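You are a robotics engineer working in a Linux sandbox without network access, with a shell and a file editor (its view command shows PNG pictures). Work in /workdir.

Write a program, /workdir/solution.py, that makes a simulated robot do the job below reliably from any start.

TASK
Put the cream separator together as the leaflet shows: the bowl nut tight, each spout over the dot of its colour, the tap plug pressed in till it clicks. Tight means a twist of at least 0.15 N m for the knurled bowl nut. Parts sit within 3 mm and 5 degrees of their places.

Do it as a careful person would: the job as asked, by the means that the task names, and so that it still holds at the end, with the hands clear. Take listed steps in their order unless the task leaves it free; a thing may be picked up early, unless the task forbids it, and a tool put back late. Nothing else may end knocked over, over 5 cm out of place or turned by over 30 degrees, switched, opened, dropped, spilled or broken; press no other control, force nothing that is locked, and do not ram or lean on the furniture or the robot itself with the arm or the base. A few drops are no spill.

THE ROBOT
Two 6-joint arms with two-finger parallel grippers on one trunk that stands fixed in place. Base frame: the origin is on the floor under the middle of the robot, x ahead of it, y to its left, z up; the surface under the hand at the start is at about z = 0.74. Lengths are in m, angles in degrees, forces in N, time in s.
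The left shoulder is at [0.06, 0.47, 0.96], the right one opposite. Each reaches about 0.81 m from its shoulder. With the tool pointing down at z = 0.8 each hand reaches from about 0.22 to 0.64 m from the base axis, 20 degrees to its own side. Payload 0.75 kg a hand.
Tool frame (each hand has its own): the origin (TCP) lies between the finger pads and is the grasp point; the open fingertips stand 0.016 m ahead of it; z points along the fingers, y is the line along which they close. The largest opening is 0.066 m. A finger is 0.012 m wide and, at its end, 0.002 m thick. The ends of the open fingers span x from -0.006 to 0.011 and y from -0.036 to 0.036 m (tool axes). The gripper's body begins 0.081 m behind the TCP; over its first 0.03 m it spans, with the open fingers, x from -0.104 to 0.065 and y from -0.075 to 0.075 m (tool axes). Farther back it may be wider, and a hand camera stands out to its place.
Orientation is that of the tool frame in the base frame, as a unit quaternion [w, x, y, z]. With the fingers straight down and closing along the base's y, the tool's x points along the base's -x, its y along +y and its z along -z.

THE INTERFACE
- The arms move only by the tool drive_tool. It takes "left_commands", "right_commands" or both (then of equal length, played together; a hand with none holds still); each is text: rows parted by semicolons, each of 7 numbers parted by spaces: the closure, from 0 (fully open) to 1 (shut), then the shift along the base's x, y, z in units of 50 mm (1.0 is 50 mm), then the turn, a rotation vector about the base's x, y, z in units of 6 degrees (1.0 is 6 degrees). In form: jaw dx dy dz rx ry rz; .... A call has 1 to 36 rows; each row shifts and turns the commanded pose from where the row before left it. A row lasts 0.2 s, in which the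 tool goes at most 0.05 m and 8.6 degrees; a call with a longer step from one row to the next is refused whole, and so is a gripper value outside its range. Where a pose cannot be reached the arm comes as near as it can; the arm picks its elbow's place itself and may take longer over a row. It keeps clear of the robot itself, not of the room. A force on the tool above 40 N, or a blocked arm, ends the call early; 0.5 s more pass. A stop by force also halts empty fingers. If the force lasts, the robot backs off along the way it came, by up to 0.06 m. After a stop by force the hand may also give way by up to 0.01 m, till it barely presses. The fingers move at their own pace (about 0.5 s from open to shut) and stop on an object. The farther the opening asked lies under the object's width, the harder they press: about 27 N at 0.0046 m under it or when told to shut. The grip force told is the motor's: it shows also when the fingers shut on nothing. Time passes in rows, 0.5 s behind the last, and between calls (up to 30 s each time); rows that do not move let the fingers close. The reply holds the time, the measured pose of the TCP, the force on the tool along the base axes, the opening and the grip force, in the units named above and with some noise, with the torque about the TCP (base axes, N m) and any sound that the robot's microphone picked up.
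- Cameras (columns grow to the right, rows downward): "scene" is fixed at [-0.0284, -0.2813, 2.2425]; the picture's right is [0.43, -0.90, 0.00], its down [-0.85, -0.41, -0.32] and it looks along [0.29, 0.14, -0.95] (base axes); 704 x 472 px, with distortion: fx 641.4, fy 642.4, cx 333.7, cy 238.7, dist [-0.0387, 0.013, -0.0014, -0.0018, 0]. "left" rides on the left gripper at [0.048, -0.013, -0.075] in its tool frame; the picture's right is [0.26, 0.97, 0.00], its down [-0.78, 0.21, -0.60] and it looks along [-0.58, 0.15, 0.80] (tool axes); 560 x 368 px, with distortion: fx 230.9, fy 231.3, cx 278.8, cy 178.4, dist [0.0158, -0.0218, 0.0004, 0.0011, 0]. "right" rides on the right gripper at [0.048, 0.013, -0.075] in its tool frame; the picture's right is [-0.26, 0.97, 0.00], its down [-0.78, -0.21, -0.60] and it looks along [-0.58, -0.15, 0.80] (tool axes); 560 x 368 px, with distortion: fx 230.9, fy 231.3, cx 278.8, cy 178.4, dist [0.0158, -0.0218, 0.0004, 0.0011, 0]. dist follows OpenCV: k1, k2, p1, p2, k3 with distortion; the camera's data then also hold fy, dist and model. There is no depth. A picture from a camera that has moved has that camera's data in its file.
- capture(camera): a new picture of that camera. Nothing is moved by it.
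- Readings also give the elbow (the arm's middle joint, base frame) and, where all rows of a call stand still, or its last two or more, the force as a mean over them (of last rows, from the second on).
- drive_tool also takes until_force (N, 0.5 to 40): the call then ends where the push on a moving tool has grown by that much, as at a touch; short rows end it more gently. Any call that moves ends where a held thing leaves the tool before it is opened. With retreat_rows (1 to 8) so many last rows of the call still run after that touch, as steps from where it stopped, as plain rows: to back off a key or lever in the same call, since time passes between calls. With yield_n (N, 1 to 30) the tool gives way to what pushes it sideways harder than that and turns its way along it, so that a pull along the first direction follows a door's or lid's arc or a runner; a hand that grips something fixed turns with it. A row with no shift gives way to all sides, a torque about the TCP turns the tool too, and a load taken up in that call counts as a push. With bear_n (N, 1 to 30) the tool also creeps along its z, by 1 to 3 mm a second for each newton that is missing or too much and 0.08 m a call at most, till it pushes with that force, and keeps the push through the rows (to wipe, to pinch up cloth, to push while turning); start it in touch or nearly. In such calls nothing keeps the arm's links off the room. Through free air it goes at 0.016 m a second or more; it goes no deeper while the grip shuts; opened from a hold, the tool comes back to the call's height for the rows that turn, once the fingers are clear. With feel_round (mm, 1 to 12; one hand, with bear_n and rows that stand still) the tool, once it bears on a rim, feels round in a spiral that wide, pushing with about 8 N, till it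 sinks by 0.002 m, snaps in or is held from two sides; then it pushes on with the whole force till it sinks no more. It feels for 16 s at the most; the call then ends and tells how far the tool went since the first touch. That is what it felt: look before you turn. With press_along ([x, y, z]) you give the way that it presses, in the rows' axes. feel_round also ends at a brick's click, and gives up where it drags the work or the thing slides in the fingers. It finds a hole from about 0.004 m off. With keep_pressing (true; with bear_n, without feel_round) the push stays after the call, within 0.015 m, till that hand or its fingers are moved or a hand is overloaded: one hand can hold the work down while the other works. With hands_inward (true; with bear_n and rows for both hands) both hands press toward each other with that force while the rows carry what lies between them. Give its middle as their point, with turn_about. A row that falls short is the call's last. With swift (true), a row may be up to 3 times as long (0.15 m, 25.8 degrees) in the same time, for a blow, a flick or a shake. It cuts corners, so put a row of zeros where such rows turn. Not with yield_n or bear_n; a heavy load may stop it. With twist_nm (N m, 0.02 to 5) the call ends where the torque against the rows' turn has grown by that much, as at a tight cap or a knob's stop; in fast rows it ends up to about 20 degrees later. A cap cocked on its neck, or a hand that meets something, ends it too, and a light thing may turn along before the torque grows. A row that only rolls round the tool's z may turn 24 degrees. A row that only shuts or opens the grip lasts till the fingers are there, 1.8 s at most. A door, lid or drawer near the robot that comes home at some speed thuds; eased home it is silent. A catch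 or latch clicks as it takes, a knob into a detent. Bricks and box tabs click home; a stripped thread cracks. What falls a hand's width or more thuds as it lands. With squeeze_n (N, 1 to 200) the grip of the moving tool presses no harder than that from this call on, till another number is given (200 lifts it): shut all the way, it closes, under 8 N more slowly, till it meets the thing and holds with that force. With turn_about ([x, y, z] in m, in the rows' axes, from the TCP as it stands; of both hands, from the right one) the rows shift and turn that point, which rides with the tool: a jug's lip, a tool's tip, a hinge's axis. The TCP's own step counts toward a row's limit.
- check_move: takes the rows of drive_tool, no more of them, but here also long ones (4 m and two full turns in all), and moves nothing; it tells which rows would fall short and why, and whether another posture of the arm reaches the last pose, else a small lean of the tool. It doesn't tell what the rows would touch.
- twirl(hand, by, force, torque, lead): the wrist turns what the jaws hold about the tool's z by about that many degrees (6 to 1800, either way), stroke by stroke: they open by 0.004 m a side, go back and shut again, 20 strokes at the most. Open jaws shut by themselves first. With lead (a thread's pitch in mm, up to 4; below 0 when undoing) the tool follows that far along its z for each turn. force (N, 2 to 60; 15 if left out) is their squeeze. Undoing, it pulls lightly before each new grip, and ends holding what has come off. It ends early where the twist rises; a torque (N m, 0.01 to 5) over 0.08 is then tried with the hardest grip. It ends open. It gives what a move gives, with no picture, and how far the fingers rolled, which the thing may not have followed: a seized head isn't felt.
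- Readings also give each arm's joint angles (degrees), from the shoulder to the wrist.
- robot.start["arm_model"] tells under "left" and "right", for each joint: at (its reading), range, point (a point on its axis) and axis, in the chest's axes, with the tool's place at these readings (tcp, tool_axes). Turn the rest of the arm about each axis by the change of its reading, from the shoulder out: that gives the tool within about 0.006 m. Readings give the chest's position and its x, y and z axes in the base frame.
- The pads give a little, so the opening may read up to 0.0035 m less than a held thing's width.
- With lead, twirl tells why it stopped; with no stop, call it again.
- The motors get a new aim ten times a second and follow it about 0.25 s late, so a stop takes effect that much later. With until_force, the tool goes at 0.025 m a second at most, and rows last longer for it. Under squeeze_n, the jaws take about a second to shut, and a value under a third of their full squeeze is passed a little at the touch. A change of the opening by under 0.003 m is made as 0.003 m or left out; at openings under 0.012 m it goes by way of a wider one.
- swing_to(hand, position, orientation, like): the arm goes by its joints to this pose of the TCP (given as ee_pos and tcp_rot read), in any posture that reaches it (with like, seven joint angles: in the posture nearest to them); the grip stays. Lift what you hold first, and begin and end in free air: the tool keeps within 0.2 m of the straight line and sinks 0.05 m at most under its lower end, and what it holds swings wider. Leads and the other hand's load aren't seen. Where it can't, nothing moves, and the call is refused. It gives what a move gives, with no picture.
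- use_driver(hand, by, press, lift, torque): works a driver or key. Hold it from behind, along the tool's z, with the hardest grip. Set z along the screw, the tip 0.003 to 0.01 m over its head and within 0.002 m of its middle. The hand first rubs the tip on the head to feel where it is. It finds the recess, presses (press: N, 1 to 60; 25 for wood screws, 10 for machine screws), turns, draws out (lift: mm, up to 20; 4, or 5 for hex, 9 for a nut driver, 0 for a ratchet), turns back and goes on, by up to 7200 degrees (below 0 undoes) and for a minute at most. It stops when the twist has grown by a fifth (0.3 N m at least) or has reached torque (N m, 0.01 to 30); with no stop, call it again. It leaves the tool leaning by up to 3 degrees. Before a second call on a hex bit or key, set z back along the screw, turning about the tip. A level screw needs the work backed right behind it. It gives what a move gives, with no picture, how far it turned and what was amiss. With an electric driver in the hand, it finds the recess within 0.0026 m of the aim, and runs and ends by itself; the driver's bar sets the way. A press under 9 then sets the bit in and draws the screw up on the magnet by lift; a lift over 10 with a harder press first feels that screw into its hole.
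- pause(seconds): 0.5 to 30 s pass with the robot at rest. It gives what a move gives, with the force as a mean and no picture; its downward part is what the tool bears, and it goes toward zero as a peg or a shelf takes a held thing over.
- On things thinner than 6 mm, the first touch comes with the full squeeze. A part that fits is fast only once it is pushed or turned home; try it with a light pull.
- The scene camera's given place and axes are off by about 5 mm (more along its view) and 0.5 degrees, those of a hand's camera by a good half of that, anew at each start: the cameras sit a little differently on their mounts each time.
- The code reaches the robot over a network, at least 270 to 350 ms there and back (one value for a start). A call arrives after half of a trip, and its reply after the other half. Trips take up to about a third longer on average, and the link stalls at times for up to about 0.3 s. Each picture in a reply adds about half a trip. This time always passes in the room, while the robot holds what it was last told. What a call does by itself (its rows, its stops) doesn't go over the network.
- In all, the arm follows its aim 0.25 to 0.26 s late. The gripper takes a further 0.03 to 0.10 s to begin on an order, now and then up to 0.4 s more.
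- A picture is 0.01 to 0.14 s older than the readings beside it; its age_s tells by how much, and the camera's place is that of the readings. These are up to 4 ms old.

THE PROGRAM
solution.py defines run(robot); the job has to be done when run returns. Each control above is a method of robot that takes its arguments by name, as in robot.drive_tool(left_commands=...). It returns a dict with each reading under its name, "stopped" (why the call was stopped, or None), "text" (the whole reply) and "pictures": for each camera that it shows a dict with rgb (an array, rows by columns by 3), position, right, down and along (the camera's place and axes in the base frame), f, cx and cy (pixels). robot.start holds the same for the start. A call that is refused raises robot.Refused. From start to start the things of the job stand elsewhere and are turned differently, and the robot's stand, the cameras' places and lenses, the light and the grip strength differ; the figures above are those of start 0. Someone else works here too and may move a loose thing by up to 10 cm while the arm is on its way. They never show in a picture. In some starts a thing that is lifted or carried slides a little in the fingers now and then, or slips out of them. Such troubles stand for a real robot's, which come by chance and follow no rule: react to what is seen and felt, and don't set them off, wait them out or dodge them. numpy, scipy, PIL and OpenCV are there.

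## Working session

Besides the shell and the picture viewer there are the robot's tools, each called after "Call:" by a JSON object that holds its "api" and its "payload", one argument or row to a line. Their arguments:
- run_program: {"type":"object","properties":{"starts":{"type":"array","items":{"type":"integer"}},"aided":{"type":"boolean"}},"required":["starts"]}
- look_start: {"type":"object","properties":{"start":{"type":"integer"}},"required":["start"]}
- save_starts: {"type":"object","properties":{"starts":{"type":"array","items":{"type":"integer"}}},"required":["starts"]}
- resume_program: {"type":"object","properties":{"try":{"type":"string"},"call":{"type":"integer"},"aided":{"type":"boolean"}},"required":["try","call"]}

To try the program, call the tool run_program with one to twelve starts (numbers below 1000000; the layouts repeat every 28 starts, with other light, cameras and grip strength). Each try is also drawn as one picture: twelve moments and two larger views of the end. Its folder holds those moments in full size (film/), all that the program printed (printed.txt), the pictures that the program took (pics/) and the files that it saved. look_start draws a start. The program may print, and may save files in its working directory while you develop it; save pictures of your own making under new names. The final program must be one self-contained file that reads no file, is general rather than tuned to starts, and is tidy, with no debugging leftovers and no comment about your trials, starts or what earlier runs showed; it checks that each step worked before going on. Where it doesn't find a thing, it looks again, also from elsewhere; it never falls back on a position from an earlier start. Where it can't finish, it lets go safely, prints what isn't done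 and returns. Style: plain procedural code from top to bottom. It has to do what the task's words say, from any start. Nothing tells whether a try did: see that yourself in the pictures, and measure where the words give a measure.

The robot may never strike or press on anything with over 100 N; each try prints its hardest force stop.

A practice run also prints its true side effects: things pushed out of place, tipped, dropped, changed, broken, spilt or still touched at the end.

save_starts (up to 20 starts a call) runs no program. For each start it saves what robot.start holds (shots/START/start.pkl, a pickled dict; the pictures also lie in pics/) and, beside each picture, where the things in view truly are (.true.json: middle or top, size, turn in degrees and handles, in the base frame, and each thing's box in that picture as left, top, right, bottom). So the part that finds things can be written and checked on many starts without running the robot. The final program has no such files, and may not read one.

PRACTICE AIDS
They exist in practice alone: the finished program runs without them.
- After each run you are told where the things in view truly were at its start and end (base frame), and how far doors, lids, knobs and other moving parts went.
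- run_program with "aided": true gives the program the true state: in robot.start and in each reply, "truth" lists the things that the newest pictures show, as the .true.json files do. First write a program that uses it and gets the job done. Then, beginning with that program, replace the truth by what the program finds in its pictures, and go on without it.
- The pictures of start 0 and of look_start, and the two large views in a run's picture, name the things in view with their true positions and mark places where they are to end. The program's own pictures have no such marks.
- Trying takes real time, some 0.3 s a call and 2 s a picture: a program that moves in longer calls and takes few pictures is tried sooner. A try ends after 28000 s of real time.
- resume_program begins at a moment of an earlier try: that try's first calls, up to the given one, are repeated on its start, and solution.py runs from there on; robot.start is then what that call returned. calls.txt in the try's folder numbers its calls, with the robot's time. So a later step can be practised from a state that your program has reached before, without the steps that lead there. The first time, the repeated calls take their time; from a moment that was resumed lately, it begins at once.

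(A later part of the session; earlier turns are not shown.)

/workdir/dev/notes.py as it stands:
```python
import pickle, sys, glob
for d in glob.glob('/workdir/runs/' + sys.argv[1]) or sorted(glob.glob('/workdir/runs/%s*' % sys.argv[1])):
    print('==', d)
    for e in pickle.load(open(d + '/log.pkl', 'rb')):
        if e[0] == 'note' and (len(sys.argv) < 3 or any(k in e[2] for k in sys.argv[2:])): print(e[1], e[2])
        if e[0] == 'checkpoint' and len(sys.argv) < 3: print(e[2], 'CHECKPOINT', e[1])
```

View /workdir/tmp/m.png

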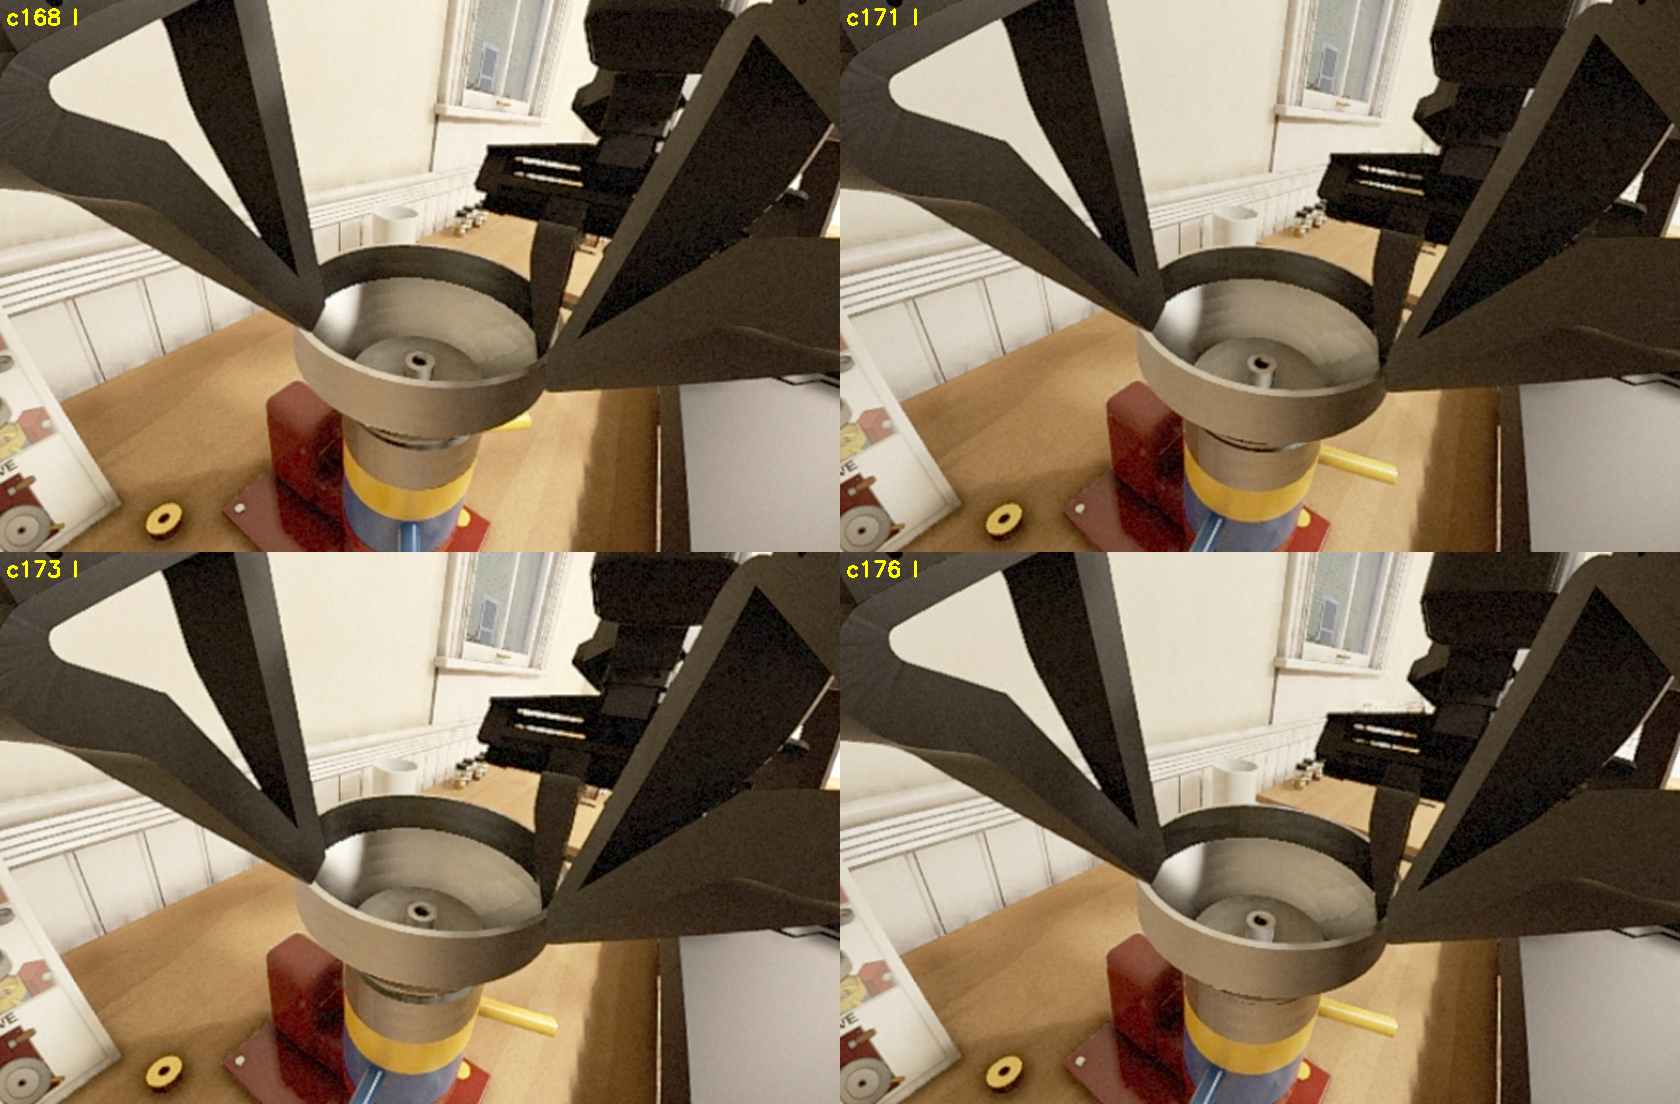

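```bash
cd /workdir && cat dev/x4.py; python dev/notes.py 012 | tail -42 | sed 's/  */ /g' | cut -c1-200; cat runs/012_start2/printed.txt | tail -5
```

```text
def run(robot):
    robot = Counted(robot)
    try:
        load_checkpoint(robot, '010', 'hood')
        for name, z in [('base', 88), ('ring', 92.8), ('top disc', 122), ('hood', 97.8)] + [(d, 98 + 4 * i) for i, d in enumerate(DISCS)]:
            believe(name, frame([0, 0, z * MM]), spread_of(0.4, 0.3, 0.3), 'stand')
        for n in DISCS + ['top disc', 'ring']: THINGS[n]['lost'] = True
        name = 'nut'
        seat = frame([0, 0, 173 * MM])
        plan = plan_move(name, pose_of('stand') @ seat, 14 * MM)
        note('plan', name, plan and (plan['hand'], int(plan['tilt']), float(round(plan['cost'], 1))))
        park(other_hand(plan['hand']))
        if not take(name, plan): return
        put(name, seat, plan, 14 * MM, 2 * MM, -2 * MM)
        note(truth_of('nut', 'base'))
        checkpoint(name)
        believe('nut', frame([0, 0, THINGS['nut']['T'][2, 3]]), spread_of(0.5, 1, 1), 'stand')
        s = plan_strokes(); hand = s['hand']; helper = other_hand(hand)
        note('strokes', hand, s['tilt'], s['stroke'] / DEG, s['merit'])
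        pad = np.array([PAD_X, 0, 0.011])
        ARMS[helper]['jaw'] = 0
        travel(helper, backed(pose_of('hood') @ s['hold'], 0.06))
        view = photograph(helper); fits = [track(view, n) for n in ('stand', 'hood', 'nut')]
        note('helper', [f and round(float(f['quality']), 2) for f in fits])
        T = pose_of('hood') @ s['hold']
        glide(helper, T, 0.008); settle(helper, T, 1 * MM, point=pad)
        set_jaw(helper, 0.054)
        note('hold', ARMS[helper]['width'] / MM, ARMS[helper]['squeeze'], difference(tool_pose(helper), T)[:3] / MM)
        glide(helper, shifted(T, -4 * MM * UP), free=False)
        note('hold', ARMS[helper]['width'] / MM, ARMS[helper]['squeeze'], difference(tool_pose(helper), T)[:3] / MM)
        photograph(helper)
        ARMS[hand]['jaw'] = 1 - 0.045 / OPENING
        travel(hand, backed(pose_of('nut') @ s['grip'], 0.04))
        view = photograph(hand); fits = [track(view, n) for n in ('stand', 'hood', 'nut')]
        z = THINGS['nut']['T'][2, 3] + 1.5 * MM
        glide(hand, pose_of('stand') @ frame(z * UP) @ s['grip'], 0.008)
        extra = 0
        for k in range(26):
            axis = pose_of('stand') @ frame(z * UP)
            settle(hand, axis @ s['grip'], 1 * MM, point=pad)
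            set_jaw(hand, 0)
            sink = PITCH * s['stroke'] / (2 * np.pi)
            parts = 1 if k < 13 else 3 if not extra else 9
            for a in range(parts):
                r = orbit(hand, shifted(axis, -a * sink / parts * UP), s['grip'], -a * s['stroke'] / parts, -(a + 1) * s['stroke'] / parts, sink / parts, free=False, rest=2, **({} if extra else {'twist_nm': 0.3}))
                lag = difference(tool_pose(hand), axis @ frame(R=about_z(-(a + 1) * s['stroke'] / parts)) @ s['grip']) / np.repeat([MM, DEG], 3)
                note('turn', k, a, 'lag', lag, 'torque', r[hand + '_wrist_torque'][2], r[helper + '_wrist_torque'][2], 'w', ARMS[hand]['width'] / MM, 'hold', ARMS[helper]['width'] / MM, ARMS[helper]['squeeze'], r['stopped'], [w for w in r['text'].split('\n') if 'sound' in w or 'heard' in w])
                if r['stopped']: break
            done = (-(a + 1) * s['stroke'] / parts) + lag[5] * DEG
            relax(hand)
            set_jaw(hand, release_width('nut'))
            z = max(z - sink, 165.5 * MM)
            orbit(hand, axis, s['grip'], done, 0, sink)
            if k % 3 == 0 or k > 12:
                view = photograph(helper); loosen('nut', spread_of(0, 1.5, 0)); fits = [track(view, n) for n in ('hood', 'nut')]
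                note(truth_of('nut', 'base', 'hood'), THINGS['nut']['T'][:3, 3] / MM, z / MM, [f and round(float(f['quality']), 2) for f in fits])
            if extra == 2: break
            extra += bool(extra or r['stopped'])
        photograph(hand)
        glide(hand, backed(tool_pose(hand), 0.05)); park(hand)
        relax(helper); set_jaw(helper, OPENING); glide(helper, backed(tool_pose(helper), 0.06)); photograph(helper)
        note(truth_of('nut', 'base', 'hood'))
        believe('nut', frame([0, 0, 164 * MM]), spread_of(0.5, 1, 1), 'stand')
        checkpoint('tight')
        for name, z, rise, entry, release in [('blue spout', 87.7, 100, 45, -4), ('yellow spout', 137.2, 50, 12, -4), ('chamber', 171, 22, 10, -4), ('float', 184, 46, 10, 0), ('tank', 212, 22, 8, -4)]:
            seat = frame([0, 0, z * MM], about_z(np.arctan2(DOTS[name][1], DOTS[name][0]) if name in DOTS else 0))
            plan = plan_move(name, pose_of('stand') @ seat, rise * MM)
            note('plan', name, plan and (plan['hand'], int(plan['tilt']), float(round(plan['cost'], 1))))
            if plan is None: continue
            park(other_hand(plan['hand']))
            if not take(name, plan): break
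            put(name, seat, plan, rise * MM, entry * MM, release * MM)
            note(truth_of('spout', 'chamber', 'float', 'tank'))
            checkpoint(name)
    finally:
        save_log()
458 [('bowl base', [0.455, -0.051], [0.828, 0.915], -117.0, 0), ('bowl hood', [0.456, -0.051], [0.838, 0.904], -112.0, 0), ('knurled bo', [0.455, -0.051], [0.904, 0.917], -38.0, 0)] [ 0.5 0.4 164. ] 1
460 turn 17 0 lag [ 0.7 0.3 -0.5 -0.2 -0.4 0.8] torque 0.16 0.02 w 26.20 hold 53.00 2.50 None []
461 turn 17 1 lag [ 1.5 0. -0.3 -0.8 -0.3 0.6] torque 0.07 -0.02 w 26.20 hold 53.20 3.10 None []
462 turn 17 2 lag [ 1.5 -0.4 -0.4 -0.9 0. 0.9] torque 0.35 -0.08 w 26.20 hold 53.50 4.80 None []
466 [('bowl base', [0.455, -0.05], [0.828, 0.915], 114.0, 0), ('bowl hood', [0.454, -0.05], [0.838, 0.904], 118.0, 0), ('knurled bo', [0.455, -0.05], [0.904, 0.917], -170.0, 0)] [ 0.5 0.4 164. ] 165.5
470 turn 18 0 lag [-0. 1.1 -0.5 -0. -0.4 0.7] torque 0.27 -0.10 w 26.20 hold 53.40 4.20 None []
471 turn 18 1 lag [ 1.3 0.8 -0.5 -0.4 -0.2 0.5] torque 0.26 -0.13 w 26.20 hold 53.40 3.80 None []
472 turn 18 2 lag [ 2.1 -0.2 -0.4 -0.5 -0.2 0.4] torque 0.37 -0.07 w 26.20 hold 53.40 3.90 None []
476 [('bowl base', [0.455, -0.05], [0.828, 0.915], -20.0, 0), ('bowl hood', [0.455, -0.05], [0.838, 0.904], -15.0, 0), ('knurled bo', [0.454, -0.05], [0.904, 0.917], 55.0, 0)] [ 0.5 0.4 164.1] 165.50 
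480 turn 19 0 lag [ 0.4 -0.6 -0.1 -0.1 -0.1 0.4] torque 0.15 0.08 w 26.20 hold 53.00 2.70 None []
481 turn 19 1 lag [ 0.8 -0.7 0.1 -0.3 -0.2 0.3] torque 0.15 0.04 w 26.20 hold 53.00 2.80 None []
482 turn 19 2 lag [ 1.1 -0.8 0.1 -0.2 -0.1 0.2] torque 0.24 -0.09 w 26.20 hold 53.20 3.10 None []
486 [('bowl base', [0.455, -0.051], [0.828, 0.915], -154.0, 0), ('bowl hood', [0.455, -0.051], [0.838, 0.904], -149.0, 0), ('knurled bo', [0.455, -0.051], [0.904, 0.917], -80.0, 0)] [ 0.5 0.4 164.2] 1
489 turn 20 0 lag [-0.1 1. -0.6 -0.1 -0.4 0.2] torque 0.17 -0.11 w 26.20 hold 53.40 3.80 None []
490 turn 20 1 lag [ 1.6 0.4 -0.5 -0.2 -0.3 0.4] torque 0.23 -0.05 w 26.20 hold 53.30 3.20 None []
491 turn 20 2 lag [ 2. -0.8 -0.6 -0.4 -0.2 0.2] torque 0.33 -0.10 w 26.20 hold 53.20 3.50 None []
495 [('bowl base', [0.455, -0.05], [0.828, 0.915], 72.0, 0), ('bowl hood', [0.454, -0.05], [0.838, 0.904], 77.0, 0), ('knurled bo', [0.455, -0.05], [0.904, 0.917], 145.0, 0)] [ 0.5 0.4 164. ] 165.50 [
499 turn 21 0 lag [ 0.8 0.5 0.8 0.2 -0.4 0.2] torque 0.23 -0.12 w 26.20 hold 53.20 3.40 None []
500 turn 21 1 lag [ 1.6 -0.2 0.8 0.1 -0.6 0.7] torque 0.26 -0.03 w 26.20 hold 53.20 3.30 None []
501 turn 21 2 lag [ 2. -0.8 0.9 -0.1 -0.5 0.4] torque 0.35 -0.09 w 26.20 hold 53.30 3.40 None []
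505 [('bowl base', [0.455, -0.05], [0.828, 0.915], -62.0, 0), ('bowl hood', [0.455, -0.05], [0.838, 0.904], -57.0, 0), ('knurled bo', [0.455, -0.05], [0.904, 0.917], 10.0, 0)] [ 0.5 0.4 163.9] 165.50 
508 turn 22 0 lag [ 0.3 0.3 0.8 0.1 -0.7 0.5] torque 0.26 -0.08 w 26.20 hold 53.40 3.90 None []
509 turn 22 1 lag [ 1.5 0. 1.2 -0.4 -0.6 0.8] torque 0.25 -0.02 w 26.20 hold 53.40 4.30 None []
510 turn 22 2 lag [ 1.9 -0.8 0.8 -0.5 -0.1 0.4] torque 0.35 -0.11 w 26.20 hold 53.30 3.50 None []
514 [('bowl base', [0.455, -0.05], [0.828, 0.915], 164.0, 0), ('bowl hood', [0.454, -0.051], [0.838, 0.904], 169.0, 0), ('knurled bo', [0.455, -0.05], [0.904, 0.917], -125.0, 0)] [ 0.5 0.4 163.9] 165.
516 turn 23 0 lag [ 0.2 -0.5 -1.4 -0.2 -0.1 0.2] torque 0.24 -0.06 w 26.20 hold 53.20 2.90 None []
517 turn 23 1 lag [ 0.3 -0.3 -1.4 -0.5 -0.1 0.2] torque 0.24 -0.12 w 26.20 hold 53.20 3.60 None []
518 turn 23 2 lag [ 0.7 0.3 -1.3 -0.8 -0.1 0.3] torque 0.27 -0.04 w 26.20 hold 53.00 3.70 None []
522 [('bowl base', [0.455, -0.05], [0.828, 0.915], 30.0, 0), ('bowl hood', [0.454, -0.05], [0.838, 0.904], 35.0, 0), ('knurled bo', [0.455, -0.05], [0.904, 0.917], 100.0, 0)] [ 0.5 0.4 163.9] 165.50 [
524 turn 24 0 lag [-0.1 0.2 -1. 0.1 -0.5 0.6] torque 0.23 -0.05 w 26.20 hold 53.20 3.10 None []
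525 turn 24 1 lag [ 1.1 0.2 -1. -0.5 -0.3 0.3] torque 0.23 -0.07 w 26.20 hold 53.30 3.30 None []
526 turn 24 2 lag [ 1.7 -0.6 -0.7 -0.5 -0.2 0.6] torque 0.29 -0.16 w 26.20 hold 53.30 4.20 None []
530 [('bowl base', [0.455, -0.051], [0.828, 0.915], -103.0, 0), ('bowl hood', [0.455, -0.051], [0.838, 0.904], -99.0, 0), ('knurled bo', [0.455, -0.051], [0.904, 0.917], -34.0, 0)] [ 0.5 0.3 164. ] 16
532 turn 25 0 lag [ 0.6 -0.6 -0.8 -0.2 -0.4 0.8] torque 0.27 -0.14 w 26.20 hold 53.40 3.90 None []
533 turn 25 1 lag [ 1.3 -0.4 -0.7 -0.6 -0.2 0.8] torque 0.22 -0.02 w 26.20 hold 53.40 4.40 None []
534 turn 25 2 lag [ 1.6 -0.9 -0.4 -0.6 -0.1 0.5] torque 0.31 -0.08 w 26.20 hold 53.20 3.50 None []
538 [('bowl base', [0.455, -0.051], [0.828, 0.915], 121.0, 0), ('bowl hood', [0.454, -0.051], [0.838, 0.904], 126.0, 0), ('knurled bo', [0.455, -0.051], [0.904, 0.917], -170.0, 0)] [ 0.4 0.4 164.1] 16
545 [('bowl base', [0.455, -0.051], [0.828, 0.915], 121.0, 0), ('bowl hood', [0.454, -0.051], [0.838, 0.904], 126.0, 0), ('knurled bo', [0.455, -0.051], [0.904, 0.917], -170.0, 0)]
545 CHECKPOINT tight
545 plan blue spout ('right', 20, 0.9)
549 take look blue spout 0.60 [ 0.1 0.6 -0. ]
554 closed [-0.2 0.9 1.1] after [-0.7 1.4 1.2] width 12.10 30.50
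```

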